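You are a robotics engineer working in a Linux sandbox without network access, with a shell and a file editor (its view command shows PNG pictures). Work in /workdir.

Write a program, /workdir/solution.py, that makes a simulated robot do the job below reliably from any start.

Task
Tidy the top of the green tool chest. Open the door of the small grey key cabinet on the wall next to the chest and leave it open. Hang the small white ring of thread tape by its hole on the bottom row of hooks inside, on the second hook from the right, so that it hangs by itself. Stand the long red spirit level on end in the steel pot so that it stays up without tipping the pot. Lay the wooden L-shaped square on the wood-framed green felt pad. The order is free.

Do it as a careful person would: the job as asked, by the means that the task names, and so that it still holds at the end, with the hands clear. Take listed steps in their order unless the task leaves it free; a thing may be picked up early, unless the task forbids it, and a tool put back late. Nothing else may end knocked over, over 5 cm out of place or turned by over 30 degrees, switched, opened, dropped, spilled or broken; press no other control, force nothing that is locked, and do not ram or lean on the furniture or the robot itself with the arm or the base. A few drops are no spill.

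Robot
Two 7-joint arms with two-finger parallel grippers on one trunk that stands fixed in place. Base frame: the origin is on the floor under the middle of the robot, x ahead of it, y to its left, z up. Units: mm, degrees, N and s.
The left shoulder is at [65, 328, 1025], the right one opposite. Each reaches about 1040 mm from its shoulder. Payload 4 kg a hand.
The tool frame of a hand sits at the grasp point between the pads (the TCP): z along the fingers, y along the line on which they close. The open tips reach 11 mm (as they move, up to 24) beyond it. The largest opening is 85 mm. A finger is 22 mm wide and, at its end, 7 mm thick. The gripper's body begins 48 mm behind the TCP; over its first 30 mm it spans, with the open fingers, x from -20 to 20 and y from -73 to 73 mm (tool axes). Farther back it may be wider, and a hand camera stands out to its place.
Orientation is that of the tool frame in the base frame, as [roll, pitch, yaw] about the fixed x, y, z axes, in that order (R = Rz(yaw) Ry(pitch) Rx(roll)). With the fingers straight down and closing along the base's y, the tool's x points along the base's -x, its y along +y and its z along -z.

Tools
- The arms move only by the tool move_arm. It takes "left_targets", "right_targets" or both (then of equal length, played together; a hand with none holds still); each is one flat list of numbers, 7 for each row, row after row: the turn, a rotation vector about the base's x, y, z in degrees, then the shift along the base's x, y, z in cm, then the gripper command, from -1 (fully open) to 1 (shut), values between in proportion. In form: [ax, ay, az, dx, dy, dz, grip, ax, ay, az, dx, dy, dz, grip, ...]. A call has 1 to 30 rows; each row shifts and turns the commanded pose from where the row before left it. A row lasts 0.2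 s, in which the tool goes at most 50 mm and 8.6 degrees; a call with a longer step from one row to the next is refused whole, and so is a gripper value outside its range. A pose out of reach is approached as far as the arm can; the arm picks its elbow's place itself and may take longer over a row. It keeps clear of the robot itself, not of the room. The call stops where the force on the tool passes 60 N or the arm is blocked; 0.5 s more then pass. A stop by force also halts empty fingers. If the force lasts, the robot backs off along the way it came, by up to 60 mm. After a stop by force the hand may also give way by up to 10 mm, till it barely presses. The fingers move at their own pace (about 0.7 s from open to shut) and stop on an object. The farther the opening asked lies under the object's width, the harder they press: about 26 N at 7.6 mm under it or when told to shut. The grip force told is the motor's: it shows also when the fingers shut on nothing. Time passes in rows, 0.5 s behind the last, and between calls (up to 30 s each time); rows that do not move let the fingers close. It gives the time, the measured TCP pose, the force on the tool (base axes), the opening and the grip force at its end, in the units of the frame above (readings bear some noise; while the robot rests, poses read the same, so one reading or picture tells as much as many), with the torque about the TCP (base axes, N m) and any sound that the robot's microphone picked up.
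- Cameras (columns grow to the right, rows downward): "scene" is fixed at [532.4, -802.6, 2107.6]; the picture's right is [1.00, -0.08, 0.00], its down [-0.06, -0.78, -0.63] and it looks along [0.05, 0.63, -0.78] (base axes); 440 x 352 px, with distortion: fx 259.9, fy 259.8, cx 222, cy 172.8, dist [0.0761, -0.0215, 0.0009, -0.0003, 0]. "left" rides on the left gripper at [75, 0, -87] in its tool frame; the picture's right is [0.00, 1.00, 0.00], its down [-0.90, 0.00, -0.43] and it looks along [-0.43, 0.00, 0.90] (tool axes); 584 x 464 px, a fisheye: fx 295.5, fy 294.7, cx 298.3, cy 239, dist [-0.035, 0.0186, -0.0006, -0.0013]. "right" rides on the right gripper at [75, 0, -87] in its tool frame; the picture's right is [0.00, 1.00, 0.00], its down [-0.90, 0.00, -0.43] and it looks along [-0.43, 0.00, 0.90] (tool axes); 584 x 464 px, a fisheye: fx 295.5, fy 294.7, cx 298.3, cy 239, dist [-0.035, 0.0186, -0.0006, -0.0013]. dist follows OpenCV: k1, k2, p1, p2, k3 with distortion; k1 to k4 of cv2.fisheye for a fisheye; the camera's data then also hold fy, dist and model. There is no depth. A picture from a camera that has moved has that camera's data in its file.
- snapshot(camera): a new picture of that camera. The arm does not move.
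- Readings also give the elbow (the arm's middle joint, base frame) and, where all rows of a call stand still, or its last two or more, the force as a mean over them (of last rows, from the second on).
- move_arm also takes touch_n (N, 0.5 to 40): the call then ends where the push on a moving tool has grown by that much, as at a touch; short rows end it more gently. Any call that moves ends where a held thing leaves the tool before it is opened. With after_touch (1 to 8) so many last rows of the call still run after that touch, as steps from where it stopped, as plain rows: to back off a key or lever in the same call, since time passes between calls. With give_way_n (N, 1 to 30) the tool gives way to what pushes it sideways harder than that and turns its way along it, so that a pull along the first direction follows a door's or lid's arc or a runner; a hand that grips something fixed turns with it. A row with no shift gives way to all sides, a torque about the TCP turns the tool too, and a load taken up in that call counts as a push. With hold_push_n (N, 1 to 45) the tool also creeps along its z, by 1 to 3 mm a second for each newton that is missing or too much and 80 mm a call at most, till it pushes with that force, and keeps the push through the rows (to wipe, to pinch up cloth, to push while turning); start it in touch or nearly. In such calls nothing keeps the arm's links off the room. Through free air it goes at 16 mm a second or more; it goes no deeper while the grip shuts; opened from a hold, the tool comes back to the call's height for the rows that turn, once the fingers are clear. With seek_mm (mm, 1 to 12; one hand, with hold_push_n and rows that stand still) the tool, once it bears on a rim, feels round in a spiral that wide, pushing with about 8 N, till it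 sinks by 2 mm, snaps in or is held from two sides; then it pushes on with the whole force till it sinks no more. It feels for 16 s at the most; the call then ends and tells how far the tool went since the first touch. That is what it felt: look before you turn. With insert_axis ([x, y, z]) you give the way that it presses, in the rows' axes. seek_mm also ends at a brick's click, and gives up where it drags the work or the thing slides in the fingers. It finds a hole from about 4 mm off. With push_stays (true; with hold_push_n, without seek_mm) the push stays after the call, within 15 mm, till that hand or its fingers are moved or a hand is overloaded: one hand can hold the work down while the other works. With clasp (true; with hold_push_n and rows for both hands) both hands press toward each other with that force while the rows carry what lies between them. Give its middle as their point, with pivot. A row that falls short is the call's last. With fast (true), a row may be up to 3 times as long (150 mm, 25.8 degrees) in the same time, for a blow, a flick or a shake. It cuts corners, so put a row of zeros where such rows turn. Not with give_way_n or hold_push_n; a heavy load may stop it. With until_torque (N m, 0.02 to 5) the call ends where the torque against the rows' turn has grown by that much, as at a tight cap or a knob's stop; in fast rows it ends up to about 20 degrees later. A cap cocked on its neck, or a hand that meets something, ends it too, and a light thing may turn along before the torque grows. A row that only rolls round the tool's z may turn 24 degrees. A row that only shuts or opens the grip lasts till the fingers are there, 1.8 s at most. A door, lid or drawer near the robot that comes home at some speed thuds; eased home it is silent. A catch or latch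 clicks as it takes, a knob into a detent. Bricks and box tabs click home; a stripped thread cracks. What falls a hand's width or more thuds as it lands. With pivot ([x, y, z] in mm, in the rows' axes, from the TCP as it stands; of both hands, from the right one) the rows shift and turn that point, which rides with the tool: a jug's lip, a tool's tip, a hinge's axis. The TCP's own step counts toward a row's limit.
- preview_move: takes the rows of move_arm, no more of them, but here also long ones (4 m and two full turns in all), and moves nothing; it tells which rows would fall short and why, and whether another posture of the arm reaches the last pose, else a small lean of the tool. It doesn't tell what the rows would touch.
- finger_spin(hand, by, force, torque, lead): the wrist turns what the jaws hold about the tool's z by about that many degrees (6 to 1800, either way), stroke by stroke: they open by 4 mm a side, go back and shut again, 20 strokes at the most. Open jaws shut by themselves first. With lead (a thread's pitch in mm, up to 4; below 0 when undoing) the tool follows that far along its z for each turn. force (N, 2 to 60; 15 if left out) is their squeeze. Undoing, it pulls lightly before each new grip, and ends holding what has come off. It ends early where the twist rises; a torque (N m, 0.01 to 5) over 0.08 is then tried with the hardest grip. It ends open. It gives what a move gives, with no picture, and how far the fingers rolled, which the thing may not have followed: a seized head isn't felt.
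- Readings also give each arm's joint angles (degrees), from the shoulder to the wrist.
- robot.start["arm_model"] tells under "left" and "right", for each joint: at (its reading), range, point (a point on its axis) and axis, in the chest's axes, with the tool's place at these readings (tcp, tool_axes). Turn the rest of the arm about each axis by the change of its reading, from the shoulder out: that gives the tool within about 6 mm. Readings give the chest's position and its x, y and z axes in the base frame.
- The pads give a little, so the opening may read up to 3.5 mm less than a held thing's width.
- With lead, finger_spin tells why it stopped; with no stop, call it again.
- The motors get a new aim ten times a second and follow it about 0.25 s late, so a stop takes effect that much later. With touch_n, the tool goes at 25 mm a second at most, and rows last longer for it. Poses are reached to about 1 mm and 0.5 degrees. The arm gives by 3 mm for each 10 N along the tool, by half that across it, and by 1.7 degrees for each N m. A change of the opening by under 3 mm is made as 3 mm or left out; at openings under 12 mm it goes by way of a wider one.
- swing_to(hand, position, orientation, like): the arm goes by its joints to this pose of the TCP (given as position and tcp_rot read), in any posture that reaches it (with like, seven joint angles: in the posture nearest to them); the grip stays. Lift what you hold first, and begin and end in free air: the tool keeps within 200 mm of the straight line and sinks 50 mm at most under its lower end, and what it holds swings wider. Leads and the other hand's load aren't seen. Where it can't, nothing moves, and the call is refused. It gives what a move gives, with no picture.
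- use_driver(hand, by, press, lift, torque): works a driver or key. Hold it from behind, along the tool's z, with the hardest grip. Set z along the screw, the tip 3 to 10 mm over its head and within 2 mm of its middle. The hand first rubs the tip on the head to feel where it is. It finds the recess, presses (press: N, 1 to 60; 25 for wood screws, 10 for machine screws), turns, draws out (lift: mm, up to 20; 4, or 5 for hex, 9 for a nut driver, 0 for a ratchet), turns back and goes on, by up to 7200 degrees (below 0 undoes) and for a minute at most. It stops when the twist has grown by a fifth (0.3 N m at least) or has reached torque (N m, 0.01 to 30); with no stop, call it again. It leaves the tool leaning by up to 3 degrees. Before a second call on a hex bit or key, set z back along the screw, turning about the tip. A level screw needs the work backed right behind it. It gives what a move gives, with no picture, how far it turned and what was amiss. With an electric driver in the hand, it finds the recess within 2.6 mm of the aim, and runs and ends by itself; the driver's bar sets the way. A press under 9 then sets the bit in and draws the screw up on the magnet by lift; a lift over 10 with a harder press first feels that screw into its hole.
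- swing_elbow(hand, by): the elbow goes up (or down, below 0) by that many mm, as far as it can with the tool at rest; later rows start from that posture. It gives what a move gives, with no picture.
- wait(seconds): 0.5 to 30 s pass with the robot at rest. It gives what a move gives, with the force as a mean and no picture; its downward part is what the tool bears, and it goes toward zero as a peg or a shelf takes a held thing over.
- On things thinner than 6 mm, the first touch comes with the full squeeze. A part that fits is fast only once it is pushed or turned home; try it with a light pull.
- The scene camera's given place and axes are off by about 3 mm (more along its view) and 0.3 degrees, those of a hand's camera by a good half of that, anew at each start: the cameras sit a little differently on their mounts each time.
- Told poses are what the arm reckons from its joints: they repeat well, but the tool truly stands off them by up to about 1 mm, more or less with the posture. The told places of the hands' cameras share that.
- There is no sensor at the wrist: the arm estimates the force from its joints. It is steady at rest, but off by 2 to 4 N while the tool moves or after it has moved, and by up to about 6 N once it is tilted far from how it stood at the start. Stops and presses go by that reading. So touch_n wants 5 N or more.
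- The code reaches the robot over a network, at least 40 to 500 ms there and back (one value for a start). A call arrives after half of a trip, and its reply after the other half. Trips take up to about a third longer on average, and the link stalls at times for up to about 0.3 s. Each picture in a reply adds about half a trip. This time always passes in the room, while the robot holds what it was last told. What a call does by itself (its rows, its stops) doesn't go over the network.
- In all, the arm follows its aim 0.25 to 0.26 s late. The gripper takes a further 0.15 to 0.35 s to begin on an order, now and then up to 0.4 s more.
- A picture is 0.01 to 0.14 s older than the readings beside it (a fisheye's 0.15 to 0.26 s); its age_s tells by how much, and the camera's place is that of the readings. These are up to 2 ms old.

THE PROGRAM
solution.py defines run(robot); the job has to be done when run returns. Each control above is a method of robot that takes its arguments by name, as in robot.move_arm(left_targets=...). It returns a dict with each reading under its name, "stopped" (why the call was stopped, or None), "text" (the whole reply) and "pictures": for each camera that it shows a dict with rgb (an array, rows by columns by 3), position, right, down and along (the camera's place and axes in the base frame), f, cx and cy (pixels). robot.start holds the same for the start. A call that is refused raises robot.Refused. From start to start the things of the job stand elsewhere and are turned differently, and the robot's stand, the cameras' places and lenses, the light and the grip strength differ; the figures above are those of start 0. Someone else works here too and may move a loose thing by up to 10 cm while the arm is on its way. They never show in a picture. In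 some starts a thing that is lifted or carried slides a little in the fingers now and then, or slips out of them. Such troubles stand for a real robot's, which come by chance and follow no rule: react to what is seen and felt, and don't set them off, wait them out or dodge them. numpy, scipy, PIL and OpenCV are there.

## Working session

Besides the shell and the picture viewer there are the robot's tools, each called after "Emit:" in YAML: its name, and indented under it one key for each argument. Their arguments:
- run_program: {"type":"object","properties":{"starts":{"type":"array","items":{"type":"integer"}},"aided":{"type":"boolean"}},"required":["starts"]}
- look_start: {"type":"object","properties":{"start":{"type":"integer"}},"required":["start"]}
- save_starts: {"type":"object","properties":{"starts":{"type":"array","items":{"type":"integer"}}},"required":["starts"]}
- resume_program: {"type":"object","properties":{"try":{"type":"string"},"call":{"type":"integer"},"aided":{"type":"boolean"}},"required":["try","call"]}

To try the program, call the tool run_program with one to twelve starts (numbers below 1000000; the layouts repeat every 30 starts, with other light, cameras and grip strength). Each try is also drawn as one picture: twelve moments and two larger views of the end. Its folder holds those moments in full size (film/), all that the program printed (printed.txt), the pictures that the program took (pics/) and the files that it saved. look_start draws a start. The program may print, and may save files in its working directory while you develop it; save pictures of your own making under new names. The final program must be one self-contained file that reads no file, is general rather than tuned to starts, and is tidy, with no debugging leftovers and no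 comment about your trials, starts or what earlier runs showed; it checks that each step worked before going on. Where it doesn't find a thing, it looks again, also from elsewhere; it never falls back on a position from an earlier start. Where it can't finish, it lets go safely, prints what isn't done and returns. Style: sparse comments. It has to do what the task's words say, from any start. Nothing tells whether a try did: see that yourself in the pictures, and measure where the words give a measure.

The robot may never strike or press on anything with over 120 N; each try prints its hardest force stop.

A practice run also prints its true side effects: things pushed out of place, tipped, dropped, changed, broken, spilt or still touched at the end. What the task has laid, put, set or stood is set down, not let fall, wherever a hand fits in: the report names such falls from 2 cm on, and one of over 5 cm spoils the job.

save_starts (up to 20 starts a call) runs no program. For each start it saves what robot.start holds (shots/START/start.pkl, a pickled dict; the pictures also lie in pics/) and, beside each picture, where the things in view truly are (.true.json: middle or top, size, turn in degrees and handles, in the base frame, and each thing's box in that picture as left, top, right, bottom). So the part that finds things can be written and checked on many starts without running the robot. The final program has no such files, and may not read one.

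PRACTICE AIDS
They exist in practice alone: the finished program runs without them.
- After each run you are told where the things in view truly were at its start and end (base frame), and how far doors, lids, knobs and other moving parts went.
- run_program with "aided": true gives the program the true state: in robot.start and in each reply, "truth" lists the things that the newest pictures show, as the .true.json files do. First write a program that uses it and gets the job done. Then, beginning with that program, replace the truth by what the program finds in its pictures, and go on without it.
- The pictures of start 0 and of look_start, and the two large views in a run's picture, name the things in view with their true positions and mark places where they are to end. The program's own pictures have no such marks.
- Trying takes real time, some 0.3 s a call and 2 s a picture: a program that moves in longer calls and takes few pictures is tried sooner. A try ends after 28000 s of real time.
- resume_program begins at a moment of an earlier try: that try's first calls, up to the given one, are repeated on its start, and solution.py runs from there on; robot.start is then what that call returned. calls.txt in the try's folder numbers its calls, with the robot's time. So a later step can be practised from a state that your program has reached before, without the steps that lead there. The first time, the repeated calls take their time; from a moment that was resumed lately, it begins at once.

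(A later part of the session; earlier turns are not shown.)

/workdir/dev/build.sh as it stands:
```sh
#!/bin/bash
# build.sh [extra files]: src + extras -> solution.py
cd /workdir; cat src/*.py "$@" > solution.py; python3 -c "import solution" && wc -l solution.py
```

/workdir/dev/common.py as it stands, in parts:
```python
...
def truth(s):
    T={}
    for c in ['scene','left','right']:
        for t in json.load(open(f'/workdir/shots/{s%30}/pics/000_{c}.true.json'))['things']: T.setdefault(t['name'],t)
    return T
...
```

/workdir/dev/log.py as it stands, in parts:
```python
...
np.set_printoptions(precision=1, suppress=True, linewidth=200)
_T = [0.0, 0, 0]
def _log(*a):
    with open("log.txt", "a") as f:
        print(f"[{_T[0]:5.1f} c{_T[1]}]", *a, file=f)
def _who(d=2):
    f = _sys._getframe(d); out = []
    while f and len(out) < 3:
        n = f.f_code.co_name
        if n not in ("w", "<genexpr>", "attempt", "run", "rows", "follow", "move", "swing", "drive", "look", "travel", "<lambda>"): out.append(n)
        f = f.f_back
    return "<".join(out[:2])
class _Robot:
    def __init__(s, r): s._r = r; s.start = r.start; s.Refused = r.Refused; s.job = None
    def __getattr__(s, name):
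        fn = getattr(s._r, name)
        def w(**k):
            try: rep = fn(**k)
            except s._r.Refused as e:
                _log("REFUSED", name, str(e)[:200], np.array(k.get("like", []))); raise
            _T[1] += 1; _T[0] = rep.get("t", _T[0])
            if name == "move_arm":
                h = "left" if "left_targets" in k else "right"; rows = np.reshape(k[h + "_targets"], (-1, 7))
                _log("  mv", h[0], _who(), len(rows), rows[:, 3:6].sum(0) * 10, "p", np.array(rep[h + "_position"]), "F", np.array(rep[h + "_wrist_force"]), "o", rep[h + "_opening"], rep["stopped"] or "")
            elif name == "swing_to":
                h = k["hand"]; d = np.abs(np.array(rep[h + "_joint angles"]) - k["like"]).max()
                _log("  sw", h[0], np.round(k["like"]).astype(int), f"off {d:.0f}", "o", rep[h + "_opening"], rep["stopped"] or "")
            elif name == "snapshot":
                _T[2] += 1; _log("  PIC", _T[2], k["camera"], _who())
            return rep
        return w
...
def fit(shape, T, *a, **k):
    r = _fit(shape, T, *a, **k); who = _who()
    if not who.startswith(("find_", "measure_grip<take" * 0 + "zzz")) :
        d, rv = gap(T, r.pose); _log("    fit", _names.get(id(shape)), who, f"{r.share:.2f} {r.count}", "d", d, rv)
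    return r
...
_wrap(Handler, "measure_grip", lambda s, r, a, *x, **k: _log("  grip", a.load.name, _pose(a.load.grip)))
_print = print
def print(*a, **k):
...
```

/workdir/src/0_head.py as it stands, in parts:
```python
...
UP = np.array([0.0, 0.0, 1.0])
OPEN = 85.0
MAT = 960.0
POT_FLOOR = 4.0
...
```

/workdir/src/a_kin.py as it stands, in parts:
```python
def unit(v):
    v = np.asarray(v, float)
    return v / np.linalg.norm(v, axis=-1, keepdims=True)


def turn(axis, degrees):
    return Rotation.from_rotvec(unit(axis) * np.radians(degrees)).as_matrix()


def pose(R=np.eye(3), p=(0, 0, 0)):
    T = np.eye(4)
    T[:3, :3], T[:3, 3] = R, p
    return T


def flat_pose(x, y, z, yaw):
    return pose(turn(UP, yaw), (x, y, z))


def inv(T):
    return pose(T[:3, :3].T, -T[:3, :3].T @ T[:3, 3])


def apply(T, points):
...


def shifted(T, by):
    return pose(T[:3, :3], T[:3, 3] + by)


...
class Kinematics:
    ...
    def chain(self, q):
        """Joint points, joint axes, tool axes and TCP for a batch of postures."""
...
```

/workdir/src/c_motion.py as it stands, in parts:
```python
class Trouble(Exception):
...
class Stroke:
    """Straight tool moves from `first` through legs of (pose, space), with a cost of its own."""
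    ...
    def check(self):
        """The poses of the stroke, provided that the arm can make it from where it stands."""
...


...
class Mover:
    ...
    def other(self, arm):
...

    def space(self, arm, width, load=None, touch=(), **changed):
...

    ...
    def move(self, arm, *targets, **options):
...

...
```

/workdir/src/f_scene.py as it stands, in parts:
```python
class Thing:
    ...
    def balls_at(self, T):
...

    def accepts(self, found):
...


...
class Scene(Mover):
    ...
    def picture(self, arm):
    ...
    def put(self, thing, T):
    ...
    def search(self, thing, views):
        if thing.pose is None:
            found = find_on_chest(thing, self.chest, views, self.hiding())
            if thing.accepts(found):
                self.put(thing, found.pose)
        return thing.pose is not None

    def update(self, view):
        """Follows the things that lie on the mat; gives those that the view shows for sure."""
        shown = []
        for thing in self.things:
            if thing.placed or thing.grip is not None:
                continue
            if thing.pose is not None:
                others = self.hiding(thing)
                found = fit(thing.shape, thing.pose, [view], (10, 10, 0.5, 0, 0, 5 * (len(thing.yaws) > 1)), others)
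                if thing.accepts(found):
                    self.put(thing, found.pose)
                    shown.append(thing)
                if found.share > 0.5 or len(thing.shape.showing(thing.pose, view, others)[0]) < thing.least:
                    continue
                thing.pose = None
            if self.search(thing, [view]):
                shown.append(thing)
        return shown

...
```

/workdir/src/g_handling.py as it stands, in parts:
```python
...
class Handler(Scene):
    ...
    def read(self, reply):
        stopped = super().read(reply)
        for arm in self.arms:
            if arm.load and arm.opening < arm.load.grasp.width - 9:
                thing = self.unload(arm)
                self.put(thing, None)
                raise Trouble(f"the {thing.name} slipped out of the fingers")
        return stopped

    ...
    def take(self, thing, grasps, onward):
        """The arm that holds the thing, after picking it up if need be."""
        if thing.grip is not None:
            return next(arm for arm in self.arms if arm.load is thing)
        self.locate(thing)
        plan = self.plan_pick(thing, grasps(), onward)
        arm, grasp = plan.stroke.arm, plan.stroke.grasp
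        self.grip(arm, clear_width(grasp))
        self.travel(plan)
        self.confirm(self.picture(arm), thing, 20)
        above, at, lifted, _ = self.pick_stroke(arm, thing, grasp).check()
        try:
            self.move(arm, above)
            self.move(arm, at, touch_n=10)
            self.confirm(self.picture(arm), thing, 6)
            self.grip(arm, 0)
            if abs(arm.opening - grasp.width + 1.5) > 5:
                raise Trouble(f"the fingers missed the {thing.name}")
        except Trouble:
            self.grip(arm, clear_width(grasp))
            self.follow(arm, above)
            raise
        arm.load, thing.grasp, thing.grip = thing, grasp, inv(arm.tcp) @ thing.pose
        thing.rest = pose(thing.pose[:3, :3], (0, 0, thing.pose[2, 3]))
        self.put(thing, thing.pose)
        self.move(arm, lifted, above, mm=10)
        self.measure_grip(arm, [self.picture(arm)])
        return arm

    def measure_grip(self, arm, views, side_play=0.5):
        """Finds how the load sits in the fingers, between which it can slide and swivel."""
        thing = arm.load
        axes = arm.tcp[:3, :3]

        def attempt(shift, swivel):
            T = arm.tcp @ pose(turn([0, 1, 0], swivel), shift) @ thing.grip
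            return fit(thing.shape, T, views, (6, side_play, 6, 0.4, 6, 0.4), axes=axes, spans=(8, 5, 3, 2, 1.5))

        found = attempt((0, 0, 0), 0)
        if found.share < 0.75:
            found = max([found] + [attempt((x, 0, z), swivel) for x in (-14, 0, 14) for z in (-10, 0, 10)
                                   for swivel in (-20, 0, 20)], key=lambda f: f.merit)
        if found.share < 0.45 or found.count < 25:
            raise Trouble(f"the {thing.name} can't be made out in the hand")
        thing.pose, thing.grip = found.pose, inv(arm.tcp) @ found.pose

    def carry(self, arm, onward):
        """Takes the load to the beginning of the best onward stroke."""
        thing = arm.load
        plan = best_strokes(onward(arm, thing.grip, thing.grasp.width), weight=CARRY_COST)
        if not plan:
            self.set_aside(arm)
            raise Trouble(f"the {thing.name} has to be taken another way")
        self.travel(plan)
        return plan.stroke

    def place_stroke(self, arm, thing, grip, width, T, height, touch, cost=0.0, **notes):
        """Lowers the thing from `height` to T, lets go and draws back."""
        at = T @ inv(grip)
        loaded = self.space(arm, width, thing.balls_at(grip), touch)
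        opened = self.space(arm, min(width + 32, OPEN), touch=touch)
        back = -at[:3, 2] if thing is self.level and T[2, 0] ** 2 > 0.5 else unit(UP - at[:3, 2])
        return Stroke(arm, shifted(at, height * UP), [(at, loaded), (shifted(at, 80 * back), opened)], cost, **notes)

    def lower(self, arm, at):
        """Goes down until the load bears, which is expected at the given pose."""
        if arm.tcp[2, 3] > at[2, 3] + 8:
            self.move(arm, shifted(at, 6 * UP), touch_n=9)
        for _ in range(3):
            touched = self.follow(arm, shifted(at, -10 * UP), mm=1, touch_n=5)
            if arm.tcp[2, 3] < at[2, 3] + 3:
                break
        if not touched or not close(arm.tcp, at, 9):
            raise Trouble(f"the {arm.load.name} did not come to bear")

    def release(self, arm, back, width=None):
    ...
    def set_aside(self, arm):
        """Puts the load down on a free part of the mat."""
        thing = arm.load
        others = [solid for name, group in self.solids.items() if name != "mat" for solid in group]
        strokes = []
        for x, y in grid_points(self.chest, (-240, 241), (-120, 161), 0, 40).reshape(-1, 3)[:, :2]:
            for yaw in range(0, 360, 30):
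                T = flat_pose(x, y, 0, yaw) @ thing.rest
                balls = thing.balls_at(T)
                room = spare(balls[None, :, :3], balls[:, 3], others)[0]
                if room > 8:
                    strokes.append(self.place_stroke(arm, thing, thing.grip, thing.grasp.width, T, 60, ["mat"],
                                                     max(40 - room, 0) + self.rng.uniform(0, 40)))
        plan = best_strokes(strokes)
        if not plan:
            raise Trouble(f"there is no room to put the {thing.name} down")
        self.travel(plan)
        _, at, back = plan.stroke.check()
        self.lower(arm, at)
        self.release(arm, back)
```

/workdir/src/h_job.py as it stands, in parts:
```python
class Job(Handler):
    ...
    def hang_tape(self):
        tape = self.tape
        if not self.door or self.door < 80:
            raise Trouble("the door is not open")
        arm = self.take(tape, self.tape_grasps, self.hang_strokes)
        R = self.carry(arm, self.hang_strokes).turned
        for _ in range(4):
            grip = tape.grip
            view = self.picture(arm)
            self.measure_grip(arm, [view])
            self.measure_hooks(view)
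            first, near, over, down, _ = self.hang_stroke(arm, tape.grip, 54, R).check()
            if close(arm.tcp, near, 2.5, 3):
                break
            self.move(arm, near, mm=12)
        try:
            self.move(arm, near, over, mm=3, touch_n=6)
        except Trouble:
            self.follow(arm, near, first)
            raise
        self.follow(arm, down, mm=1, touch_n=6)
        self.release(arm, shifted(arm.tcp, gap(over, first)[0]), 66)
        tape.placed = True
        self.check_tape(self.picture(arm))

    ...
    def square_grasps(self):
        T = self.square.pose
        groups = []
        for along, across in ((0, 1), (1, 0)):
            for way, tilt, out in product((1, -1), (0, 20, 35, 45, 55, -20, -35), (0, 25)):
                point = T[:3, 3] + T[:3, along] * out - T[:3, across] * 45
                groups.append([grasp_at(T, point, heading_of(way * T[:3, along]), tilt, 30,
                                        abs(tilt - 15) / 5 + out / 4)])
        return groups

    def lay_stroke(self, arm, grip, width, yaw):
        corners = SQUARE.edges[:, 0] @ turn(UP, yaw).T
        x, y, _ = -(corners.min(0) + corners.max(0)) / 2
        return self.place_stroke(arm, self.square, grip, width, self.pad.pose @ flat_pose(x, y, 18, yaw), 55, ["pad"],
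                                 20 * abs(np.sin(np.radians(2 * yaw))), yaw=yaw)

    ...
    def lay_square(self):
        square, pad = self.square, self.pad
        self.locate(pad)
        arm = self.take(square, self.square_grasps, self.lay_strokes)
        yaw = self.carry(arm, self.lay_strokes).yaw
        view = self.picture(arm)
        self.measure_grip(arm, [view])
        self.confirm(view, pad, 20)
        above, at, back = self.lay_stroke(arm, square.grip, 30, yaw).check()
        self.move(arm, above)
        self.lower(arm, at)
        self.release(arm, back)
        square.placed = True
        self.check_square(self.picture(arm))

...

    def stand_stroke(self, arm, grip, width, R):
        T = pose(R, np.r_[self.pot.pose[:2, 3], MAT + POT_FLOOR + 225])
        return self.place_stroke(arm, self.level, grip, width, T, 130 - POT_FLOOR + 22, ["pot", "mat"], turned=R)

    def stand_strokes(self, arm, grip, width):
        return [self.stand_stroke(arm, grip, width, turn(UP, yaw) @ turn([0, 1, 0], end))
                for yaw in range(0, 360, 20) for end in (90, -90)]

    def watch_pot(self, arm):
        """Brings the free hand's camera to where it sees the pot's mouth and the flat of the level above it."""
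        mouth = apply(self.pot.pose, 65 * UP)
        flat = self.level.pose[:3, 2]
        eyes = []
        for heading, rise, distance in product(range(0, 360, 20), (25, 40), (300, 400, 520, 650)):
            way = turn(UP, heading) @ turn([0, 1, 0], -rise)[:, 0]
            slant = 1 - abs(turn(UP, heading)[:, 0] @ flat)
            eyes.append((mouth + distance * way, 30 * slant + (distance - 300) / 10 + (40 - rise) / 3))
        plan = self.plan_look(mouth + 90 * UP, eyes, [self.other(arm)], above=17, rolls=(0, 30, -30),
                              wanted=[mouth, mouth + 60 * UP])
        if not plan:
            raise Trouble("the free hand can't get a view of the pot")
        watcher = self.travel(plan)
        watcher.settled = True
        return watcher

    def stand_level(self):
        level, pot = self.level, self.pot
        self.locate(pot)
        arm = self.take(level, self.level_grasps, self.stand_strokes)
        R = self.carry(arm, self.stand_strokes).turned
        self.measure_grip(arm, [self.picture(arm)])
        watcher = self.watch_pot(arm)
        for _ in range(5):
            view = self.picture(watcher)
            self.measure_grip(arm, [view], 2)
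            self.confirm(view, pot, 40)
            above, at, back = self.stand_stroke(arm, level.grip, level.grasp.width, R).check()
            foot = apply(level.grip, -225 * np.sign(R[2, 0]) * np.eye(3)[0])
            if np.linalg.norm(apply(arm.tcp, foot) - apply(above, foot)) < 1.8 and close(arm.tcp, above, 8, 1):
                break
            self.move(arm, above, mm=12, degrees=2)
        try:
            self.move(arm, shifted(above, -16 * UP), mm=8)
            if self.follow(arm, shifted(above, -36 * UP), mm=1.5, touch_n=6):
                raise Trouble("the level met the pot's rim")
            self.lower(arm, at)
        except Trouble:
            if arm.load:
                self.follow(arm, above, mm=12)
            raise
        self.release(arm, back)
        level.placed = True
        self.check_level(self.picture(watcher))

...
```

View /workdir/pics/m.png

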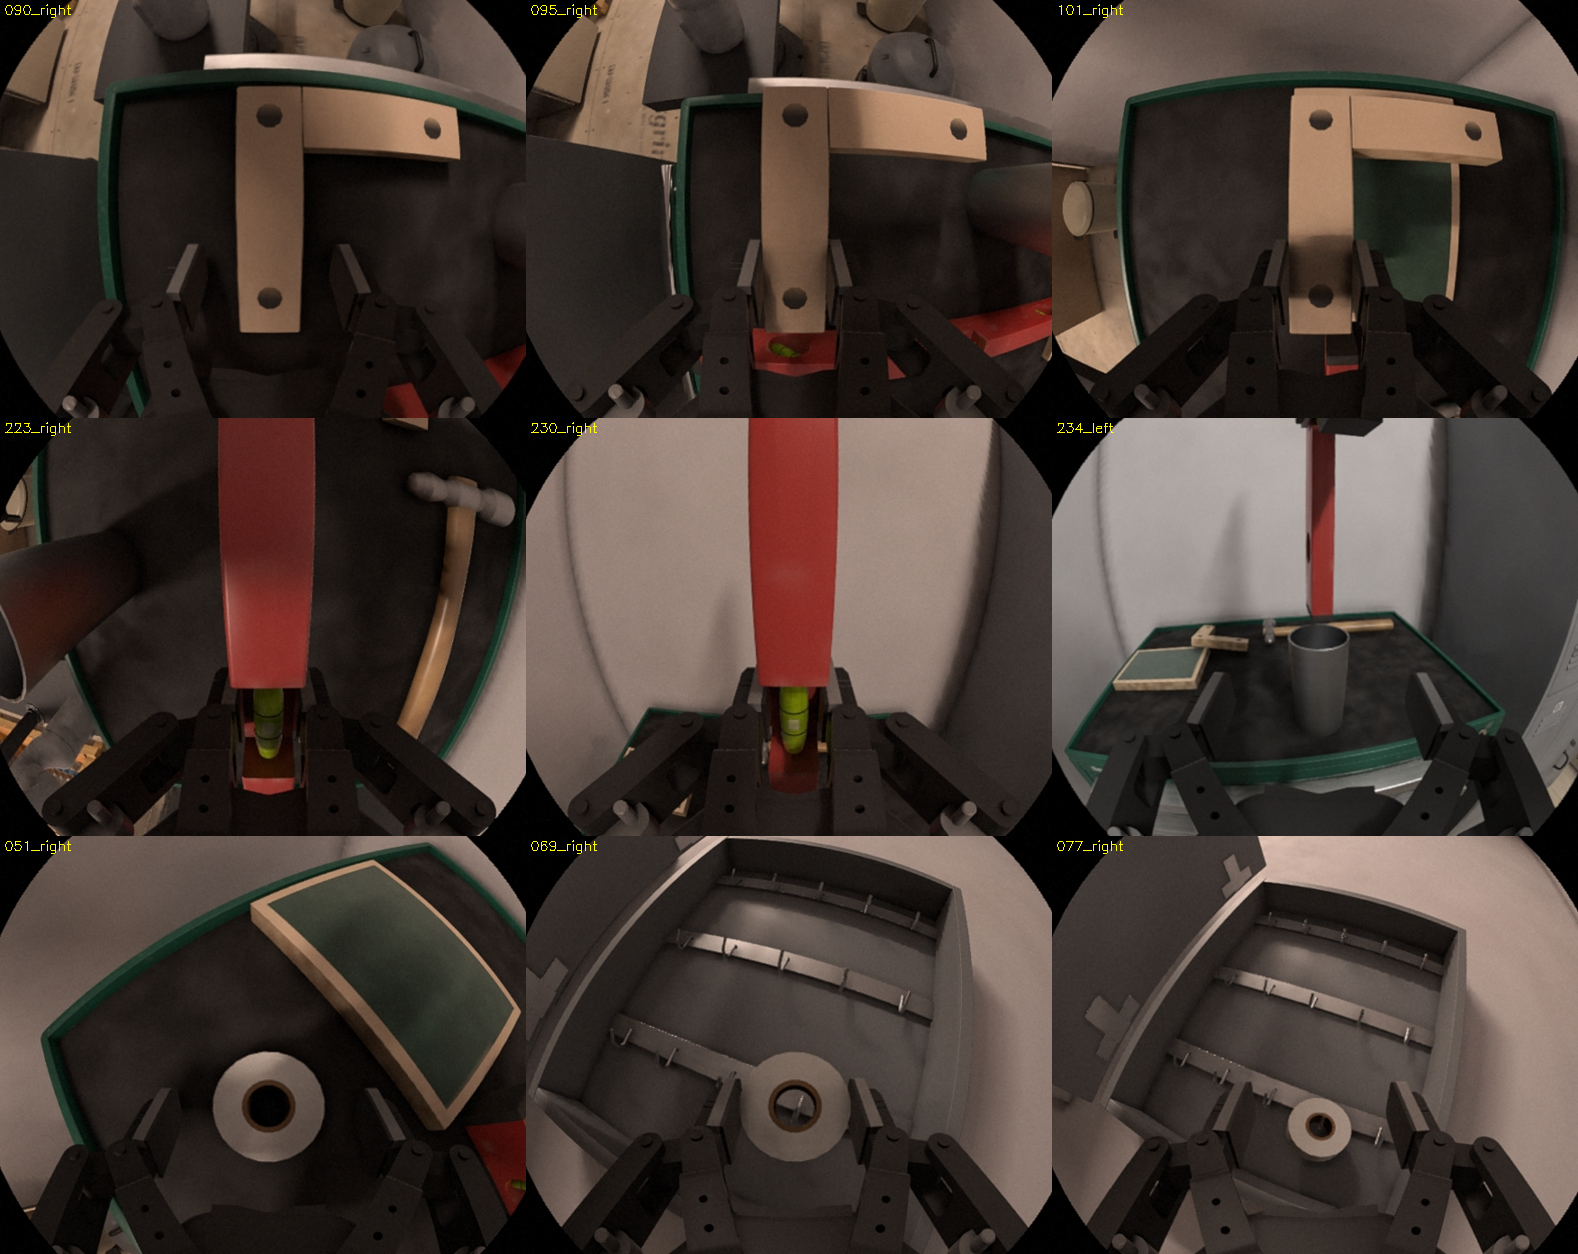

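```bash
cd /workdir && python - <<'E'
p='src/g_handling.py'; s=open(p).read()
a=s.index('    def measure_grip('); b=s.index('    def carry(')
s=s[:a]+'''    def measure_grip(self, arm, view):
        """Finds how the load sits in the fingers, between which it can slide and swivel."""
        thing = arm.load

        def attempt(shift, swivel):
            T = arm.tcp @ pose(turn([0, 1, 0], swivel), shift) @ thing.grip
            return fit(thing.shape, T, [view], (6, 0, 6, 0, 6, 0), axes=arm.tcp[:3, :3], spans=(8, 5, 3, 2, 1.5))

        found = attempt((0, 0, 0), 0)
        if found.share < 0.7:
            found = max([found] + [attempt((x, 0, z), swivel) for x in (-14, 0, 14) for z in (-10, 0, 10)
                                   for swivel in (-20, -7, 7, 20)], key=lambda f: f.merit)
        if found.share < 0.45 or found.count < 20:
            raise Trouble(f"the {thing.name} can't be made out in the hand")
        thing.pose, thing.grip = found.pose, inv(arm.tcp) @ found.pose

'''+s[b:]
s=s.replace("self.measure_grip(arm, [self.picture(arm)])","self.measure_grip(arm, self.picture(arm))")
s=s.replace("arm.load, thing.grasp, thing.grip = thing, grasp, inv(arm.tcp) @ thing.pose","arm.load, thing.grasp, thing.grip = thing, grasp, grasp.grip")
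s=s.replace('''            self.put(thing, None)
            raise Trouble(f"the {thing.name} is no longer where it was")''','''            thing.pose = None
            raise Trouble(f"the {thing.name} is no longer where it was")''')
a=s.index('    def place_stroke('); b=s.index('    def lower(')
s=s[:a]+'''    def place_stroke(self, arm, thing, grip, width, T, reach, touch, cost=0.0, **notes):
        """Comes down with the thing from `reach` away to T, lets go and draws back."""
        at = T @ inv(grip)
        loaded = self.space(arm, width, thing.balls_at(grip), touch)
        opened = self.space(arm, min(width + 32, OPEN), touch=touch)
        back = unit(UP - at[:3, 2])
        return Stroke(arm, shifted(at, reach * back),
                      [(shifted(at, 25 * UP), loaded), (at, loaded), (shifted(at, reach * back), opened)], cost, **notes)

'''+s[b:]
s=s.replace('''        _, at, back = plan.stroke.check()
        self.lower(arm, at)''','''        _, above, at, back = plan.stroke.check()
        self.move(arm, above)
        self.lower(arm, at)''').replace('thing.grasp.width, T, 60, ["mat"],','thing.grasp.width, T, 80, ["mat"],')
open(p,'w').write(s)

p='src/f_scene.py'; s=open(p).read()
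s=s.replace('''                if thing.accepts(found):
                    self.put(thing, found.pose)
                    shown.append(thing)
''','''                if thing.accepts(found) or found.share > 0.85 and found.count > thing.least / 2:
                    self.put(thing, found.pose)
                    shown.append(thing)
''')
open(p,'w').write(s)

p='src/h_job.py'; s=open(p).read()
s=s.replace("self.measure_grip(arm, [view])","self.measure_grip(arm, view)").replace("self.measure_grip(arm, [view], 2)","self.measure_grip(arm, view)")
s=s.replace("        self.measure_grip(arm, [self.picture(arm)])\n","")
s=s.replace("flat_pose(x, y, 18, yaw), 55, [\"pad\"],","flat_pose(x, y, 18, yaw), 120, [\"pad\"],")
s=s.replace("above, at, back = self.lay_stroke(","_, above, at, back = self.lay_stroke(")
s=s.replace("(0, 20, 35, 45, 55, -20, -35), (0, 25)):","(0, 20, 35, 45, 55, -20, -35), (-10, 15, 40)):").replace("abs(tilt - 15) / 5 + out / 4)","abs(tilt - 15) / 5 + (out + 10) / 4)")
a=s.index('    def stand_stroke('); b=s.index('    def stand_strokes(')
s=s[:a]+'''    def stand_stroke(self, arm, grip, width, R):
        """Lowers the level, turned by R, into the pot. Its flat side should face the other arm, which watches."""
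        at = pose(R, np.r_[self.pot.pose[:2, 3], MAT + POT_FLOOR + 225]) @ inv(grip)
        loaded = self.space(arm, width, self.level.balls_at(grip), ["pot", "mat"])
        opened = self.space(arm, OPEN)
        slant = 1 - abs(unit(self.other(arm).kin.shoulder - self.pot.pose[:3, 3]) @ R[:, 2])
        return Stroke(arm, shifted(at, (130 - POT_FLOOR + 22) * UP), [(at, loaded), (at @ pose(p=-110 * UP), opened)],
                      50 * slant, turned=R)

'''+s[b:]
s=s.replace("30 * slant + (distance - 300) / 10","120 * slant + (distance - 300) / 10")
s=s.replace("        self.release(arm, back)\n        level.placed","        self.release(arm, back, OPEN)\n        level.placed")
open(p,'w').write(s)

p='dev/log.py'; s=open(p).read()
s=s.replace('''                _T[2] += 1; _log("  PIC", _T[2], k["camera"], _who())''','''                _log("  PIC", _T[1], k["camera"], _who())
                if "truth" in rep: s.truth(rep["truth"], k["camera"])''')
s=s.replace('''    def __getattr__(s, name):''','''    def truth(s, things, cam):
        names = {'thread tape':'tape','spirit level':'level','stick pot':'pot','clamping square':'square','felted display panel':'pad'}
        for t in things:
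            if t["name"] in names:
                n = names[t["name"]]; th = getattr(_J[0], n); c = np.array(t["centre"])
                held = [a for a in _J[0].arms if a.load is th]
                if held: _log("    TRUE held", n, "in tool", apply(inv(held[0].tcp), c), c, {k: v for k, v in t.items() if k not in ("name", "centre", "size", "box")})
                elif np.linalg.norm(c - _last.get(n, c * 0)) > 1.5: _log("    TRUE", n, c, t.get("yaw"), t.get("tilt"))
                _last[n] = c
        with open("views.pkl", "ab") as f:
            _pickle.dump(dict(call=_T[1], cam=cam, truth=things, arms={a.name: dict(tcp=a.tcp, q=a.q, opening=a.opening, lens=a.lens_error, load=a.load and a.load.name, grip=a.load and a.load.grip, nominal=a.load and a.load.grasp.grip) for a in _J[0].arms}), f)
    def __getattr__(s, name):''')
s=s.replace("_T = [0.0, 0, 0]","_T = [0.0, 0, 0]; _J = []; _last = {}")
s=s.replace('''f"off {d:.0f}",''','''f"off {d:.0f} elbow {np.linalg.norm(_K(h).chain(k['like'])[0][0, 3] - _K(h).chain(rep[h + '_joint angles'])[0][0, 3]):.0f}",''')
s=s.replace("_print = print","_K = lambda h: _J[0].arms[h == 'right'].kin\n_wrap(Scene, '__init__', lambda s, r, *a: _J.append(s))\n_print = print")
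s=s.replace('''    if not who.startswith(("find_", "measure_grip<take" * 0 + "zzz")) :''','''    if not who.startswith("find_") and r.count and _sys._getframe(2).f_code.co_name != "<listcomp>":''')
open(p,'w').write(s)
E
dev/build.sh dev/log.py
```

```text
1679 solution.py
```

Emit:
run_program:
  starts: [27,4,12]
  aided: true

```text
start 27: the program ran to its end; ended at 245 s after 127 calls; force stops 0; side effects: none; picture: runs/015_start27/film.png
truly, at the start (base frame, mm): key cabinet door middle [848.0, -371.0, 1480.0], turned to 0.0 degrees (shut 0.0, open 105.0); thread tape middle [660.0, -660.0, 968.0], turned 0.0 degrees; spirit level middle [355.0, -760.0, 986.0], turned 0.0 degrees; stick pot middle [396.0, -629.0, 1025.0], turned 1.0 degrees; clamping square middle [252.0, -623.0, 969.0], turned -88.0 degrees; felted display panel middle [680.0, -790.0, 969.0], turned 0.0 degrees; back room door middle [458.0, 697.0, 1028.0], turned to 93.0 degrees (shut 0.0, open 100.0); top tool cabinet drawer middle [450.0, -681.0, 872.0], slid to 0.0 (shut 0.0, open 375.0)
truly, at the end (base frame, mm): key cabinet door middle [691.0, -206.0, 1480.0], turned to 98.6 degrees (shut 0.0, open 105.0); thread tape middle [886.0, -422.0, 1373.0], turned 77.0 degrees; bottom fourth key hook top [896.0, -422.0, 1378.0], turned -90.0 degrees; spirit level middle [397.0, -629.0, 1189.0], turned 70.0 degrees; stick pot middle [397.0, -629.0, 1025.0], turned 0.0 degrees; clamping square middle [680.0, -791.0, 987.0], turned -180.0 degrees; felted display panel middle [680.0, -790.0, 969.0], turned 0.0 degrees; top tool cabinet drawer middle [450.0, -681.0, 872.0], slid to 0.0 (shut 0.0, open 375.0); second tool cabinet drawer middle [450.0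, -681.0, 779.0], slid to 0.0 (shut 0.0, open 375.0); hammer middle [320.0, -910.0, 976.0], turned 0.0 degrees
truly, parts that move: key cabinet door turns from 0 (shut) to 105 (open) degrees: 0 at the start, 0 to 98.7 on the way, 98.6 at the end; back room door turns from 0 (shut) to 100 (open) degrees: 93 at the start, 93 to 93 on the way, 93 at the end; top tool cabinet drawer slides from 0 (shut) to 375 (open) mm: 0 at the start, 0 to 0 on the way, 0 at the end; first aid cabinet door turns from 0 (shut) to 105 (open) degrees: 0 at the start, 0 to 0 on the way, 0 at the end; second tool cabinet drawer slides from 0 (shut) to 375 (open) mm: 0 at the start, 0 to 0 on the way, 0 at the end; third tool cabinet drawer slides from 0 (shut) to 375 (open) mm: 0 at the start, 0 to 0 on the way, 0 at the end; fourth tool cabinet drawer slides from 0 (shut) to 375 (open) mm: 0 at the start, 0 to 0 on the way, 0 at the end
The job is done.

start 4: the program ran to its end; ended at 234 s after 127 calls; force stops 0; side effects: none; picture: runs/015_start4/film.png
truly, at the start (base frame, mm): key cabinet door middle [898.0, -321.0, 1480.0], turned to 0.0 degrees (shut 0.0, open 105.0); thread tape middle [710.0, -610.0, 968.0], turned 0.0 degrees; spirit level middle [405.0, -710.0, 986.0], turned 0.0 degrees; stick pot middle [606.0, -560.0, 1025.0], turned 47.0 degrees; clamping square middle [299.0, -590.0, 969.0], turned 179.0 degrees; felted display panel middle [730.0, -740.0, 969.0], turned 0.0 degrees; top tool cabinet drawer middle [500.0, -631.0, 872.0], slid to 0.0 (shut 0.0, open 375.0); back room door middle [508.0, 747.0, 1028.0], turned to 93.0 degrees (shut 0.0, open 100.0)
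truly, at the end (base frame, mm): key cabinet door middle [740.0, -183.0, 1480.0], turned to 88.2 degrees (shut 0.0, open 105.0); thread tape middle [943.0, -372.0, 1373.0], turned 87.0 degrees; bottom fourth key hook top [946.0, -372.0, 1378.0], turned -90.0 degrees; spirit level middle [607.0, -561.0, 1189.0], turned -60.0 degrees; stick pot middle [607.0, -560.0, 1025.0], turned 46.0 degrees; clamping square middle [731.0, -740.0, 987.0], turned -90.0 degrees; felted display panel middle [730.0, -740.0, 969.0], turned 0.0 degrees; top tool cabinet drawer middle [500.0, -631.0, 872.0], slid to 0.0 (shut 0.0, open 375.0); hammer middle [370.0, -860.0, 976.0], turned 0.0 degrees; second tool cabinet drawer middle [500.0, -631.0, 779.0], slid to 0.0 (shut 0.0, open 375.0)
truly, parts that move: key cabinet door turns from 0 (shut) to 105 (open) degrees: 0 at the start, 0 to 88.2 on the way, 88.2 at the end; top tool cabinet drawer slides from 0 (shut) to 375 (open) mm: 0 at the start, 0 to 0 on the way, 0 at the end; back room door turns from 0 (shut) to 100 (open) degrees: 93 at the start, 93 to 93 on the way, 93 at the end; first aid cabinet door turns from 0 (shut) to 105 (open) degrees: 0 at the start, 0 to 0 on the way, 0 at the end; second tool cabinet drawer slides from 0 (shut) to 375 (open) mm: 0 at the start, 0 to 0 on the way, 0 at the end; third tool cabinet drawer slides from 0 (shut) to 375 (open) mm: 0 at the start, 0 to 0 on the way, 0 at the end; fourth tool cabinet drawer slides from 0 (shut) to 375 (open) mm: 0 at the start, 0 to 0 on the way, 0 at the end
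hang_tape: the right arm has no room for its next move
The job is done.

start 12: the program crashed; ended at 343 s after 170 calls; force stops 0; side effects: spirit level is still touched; picture: runs/015_start12/film.png
truly, at the start (base frame, mm): key cabinet door middle [791.0, 337.0, 1480.0], turned to 0.0 degrees (shut 0.0, open 105.0); thread tape middle [863.0, 0.0, 968.0], turned 45.0 degrees; spirit level middle [718.0, -286.0, 986.0], turned 45.0 degrees; stick pot middle [655.0, -115.0, 1025.0], turned -1.0 degrees; clamping square middle [556.0, -256.0, 969.0], turned -39.0 degrees; felted display panel middle [992.0, -199.0, 969.0], turned -106.0 degrees; top left locker door middle [196.0, -550.0, 1357.0], turned to 0.0 degrees (shut 0.0, open 105.0)
truly, at the end (base frame, mm): key cabinet door middle [565.0, 341.0, 1480.0], turned to 97.7 degrees (shut 0.0, open 105.0); thread tape middle [860.0, 332.0, 1372.0], turned 127.0 degrees; bottom fourth key hook top [862.0, 335.0, 1378.0], turned -45.0 degrees; spirit level middle [710.0, -292.0, 1060.0], turned 45.0 degrees; stick pot middle [655.0, -115.0, 1025.0], turned -1.0 degrees; clamping square middle [996.0, -188.0, 987.0], turned -2.0 degrees; felted display panel middle [992.0, -199.0, 969.0], turned -106.0 degrees; hammer middle [799.0, -417.0, 976.0], turned 45.0 degrees; top tool cabinet drawer middle [729.0, -163.0, 872.0], slid to 0.0 (shut 0.0, open 375.0); second tool cabinet drawer middle [729.0, -163.0, 779.0], slid to 0.0 (shut 0.0, open 375.0); third tool cabinet drawer middle [729.0, -163.0, 685.0], slid to 0.0 (shut 0.0, open 375.0)
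truly, parts that move: key cabinet door turns from 0 (shut) to 105 (open) degrees: 0 at the start, 0 to 97.7 on the way, 97.7 at the end; top left locker door turns from 0 (shut) to 105 (open) degrees: 0 at the start, 0 to 0 on the way, 0 at the end; first aid cabinet door turns from 0 (shut) to 105 (open) degrees: 0 at the start, 0 to 0 on the way, 0 at the end; top tool cabinet drawer slides from 0 (shut) to 375 (open) mm: 0 at the start, 0 to 0 on the way, 0 at the end; second tool cabinet drawer slides from 0 (shut) to 375 (open) mm: 0 at the start, 0 to 0 on the way, 0 at the end; third tool cabinet drawer slides from 0 (shut) to 375 (open) mm: 0 at the start, 0 to 0 on the way, 0 at the end; fourth tool cabinet drawer slides from 0 (shut) to 375 (open) mm: 0 at the start, 0 to 0 on the way, 0 at the end
open_door: the key cabinet was not found
lay_square: the square does not lie on the pad
lay_square: the square was not found
lay_square: the square was not found
lay_square: the square was not found
Traceback (most recent call last):
  File "solution.py", line 1678, in run
    _run(_Robot(robot))
    ~~~~^^^^^^^^^^^^^^^
  File "solution.py", line 1600, in run
    Job(robot).run()
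    ~~~~~~~~~~~~~~^^
  File "solution.py", line 1593, in run
    if name in steps and self.attempt(steps[name], 4):
                         ~~~~~~~~~~~~^^^^^^^^^^^^^^^^
  File "solution.py", line 1577, in attempt
    step()
    ~~~~^^
  File "solution.py", line 1538, in stand_level
    R = self.carry(arm, self.stand_strokes).turned
        ~~~~~~~~~~^^^^^^^^^^^^^^^^^^^^^^^^^
  File "solution.py", line 1296, in carry
    plan = best_strokes(onward(arm, thing.grip, thing.grasp.width), weight=CARRY_COST)
                        ~~~~~~^^^^^^^^^^^^^^^^^^^^^^^^^^^^^^^^^^^^
  File "solution.py", line 1514, in stand_strokes
    return [self.stand_stroke(arm, grip, width, turn(UP, yaw) @ turn([0, 1, 0], end))
            ~~~~~~~~~~~~~~~~~^^^^^^^^^^^^^^^^^^^^^^^^^^^^^^^^^^^^^^^^^^^^^^^^^^^^^^^^
  File "solution.py", line 1506, in stand_stroke
    at = pose(R, np.r_[self.pot.pose[:2, 3], MAT + POT_FLOOR + 225]) @ inv(grip)
                       ~~~~~~~~~~~~~^^^^^^^
TypeError: 'NoneType' object is not subscriptable
```

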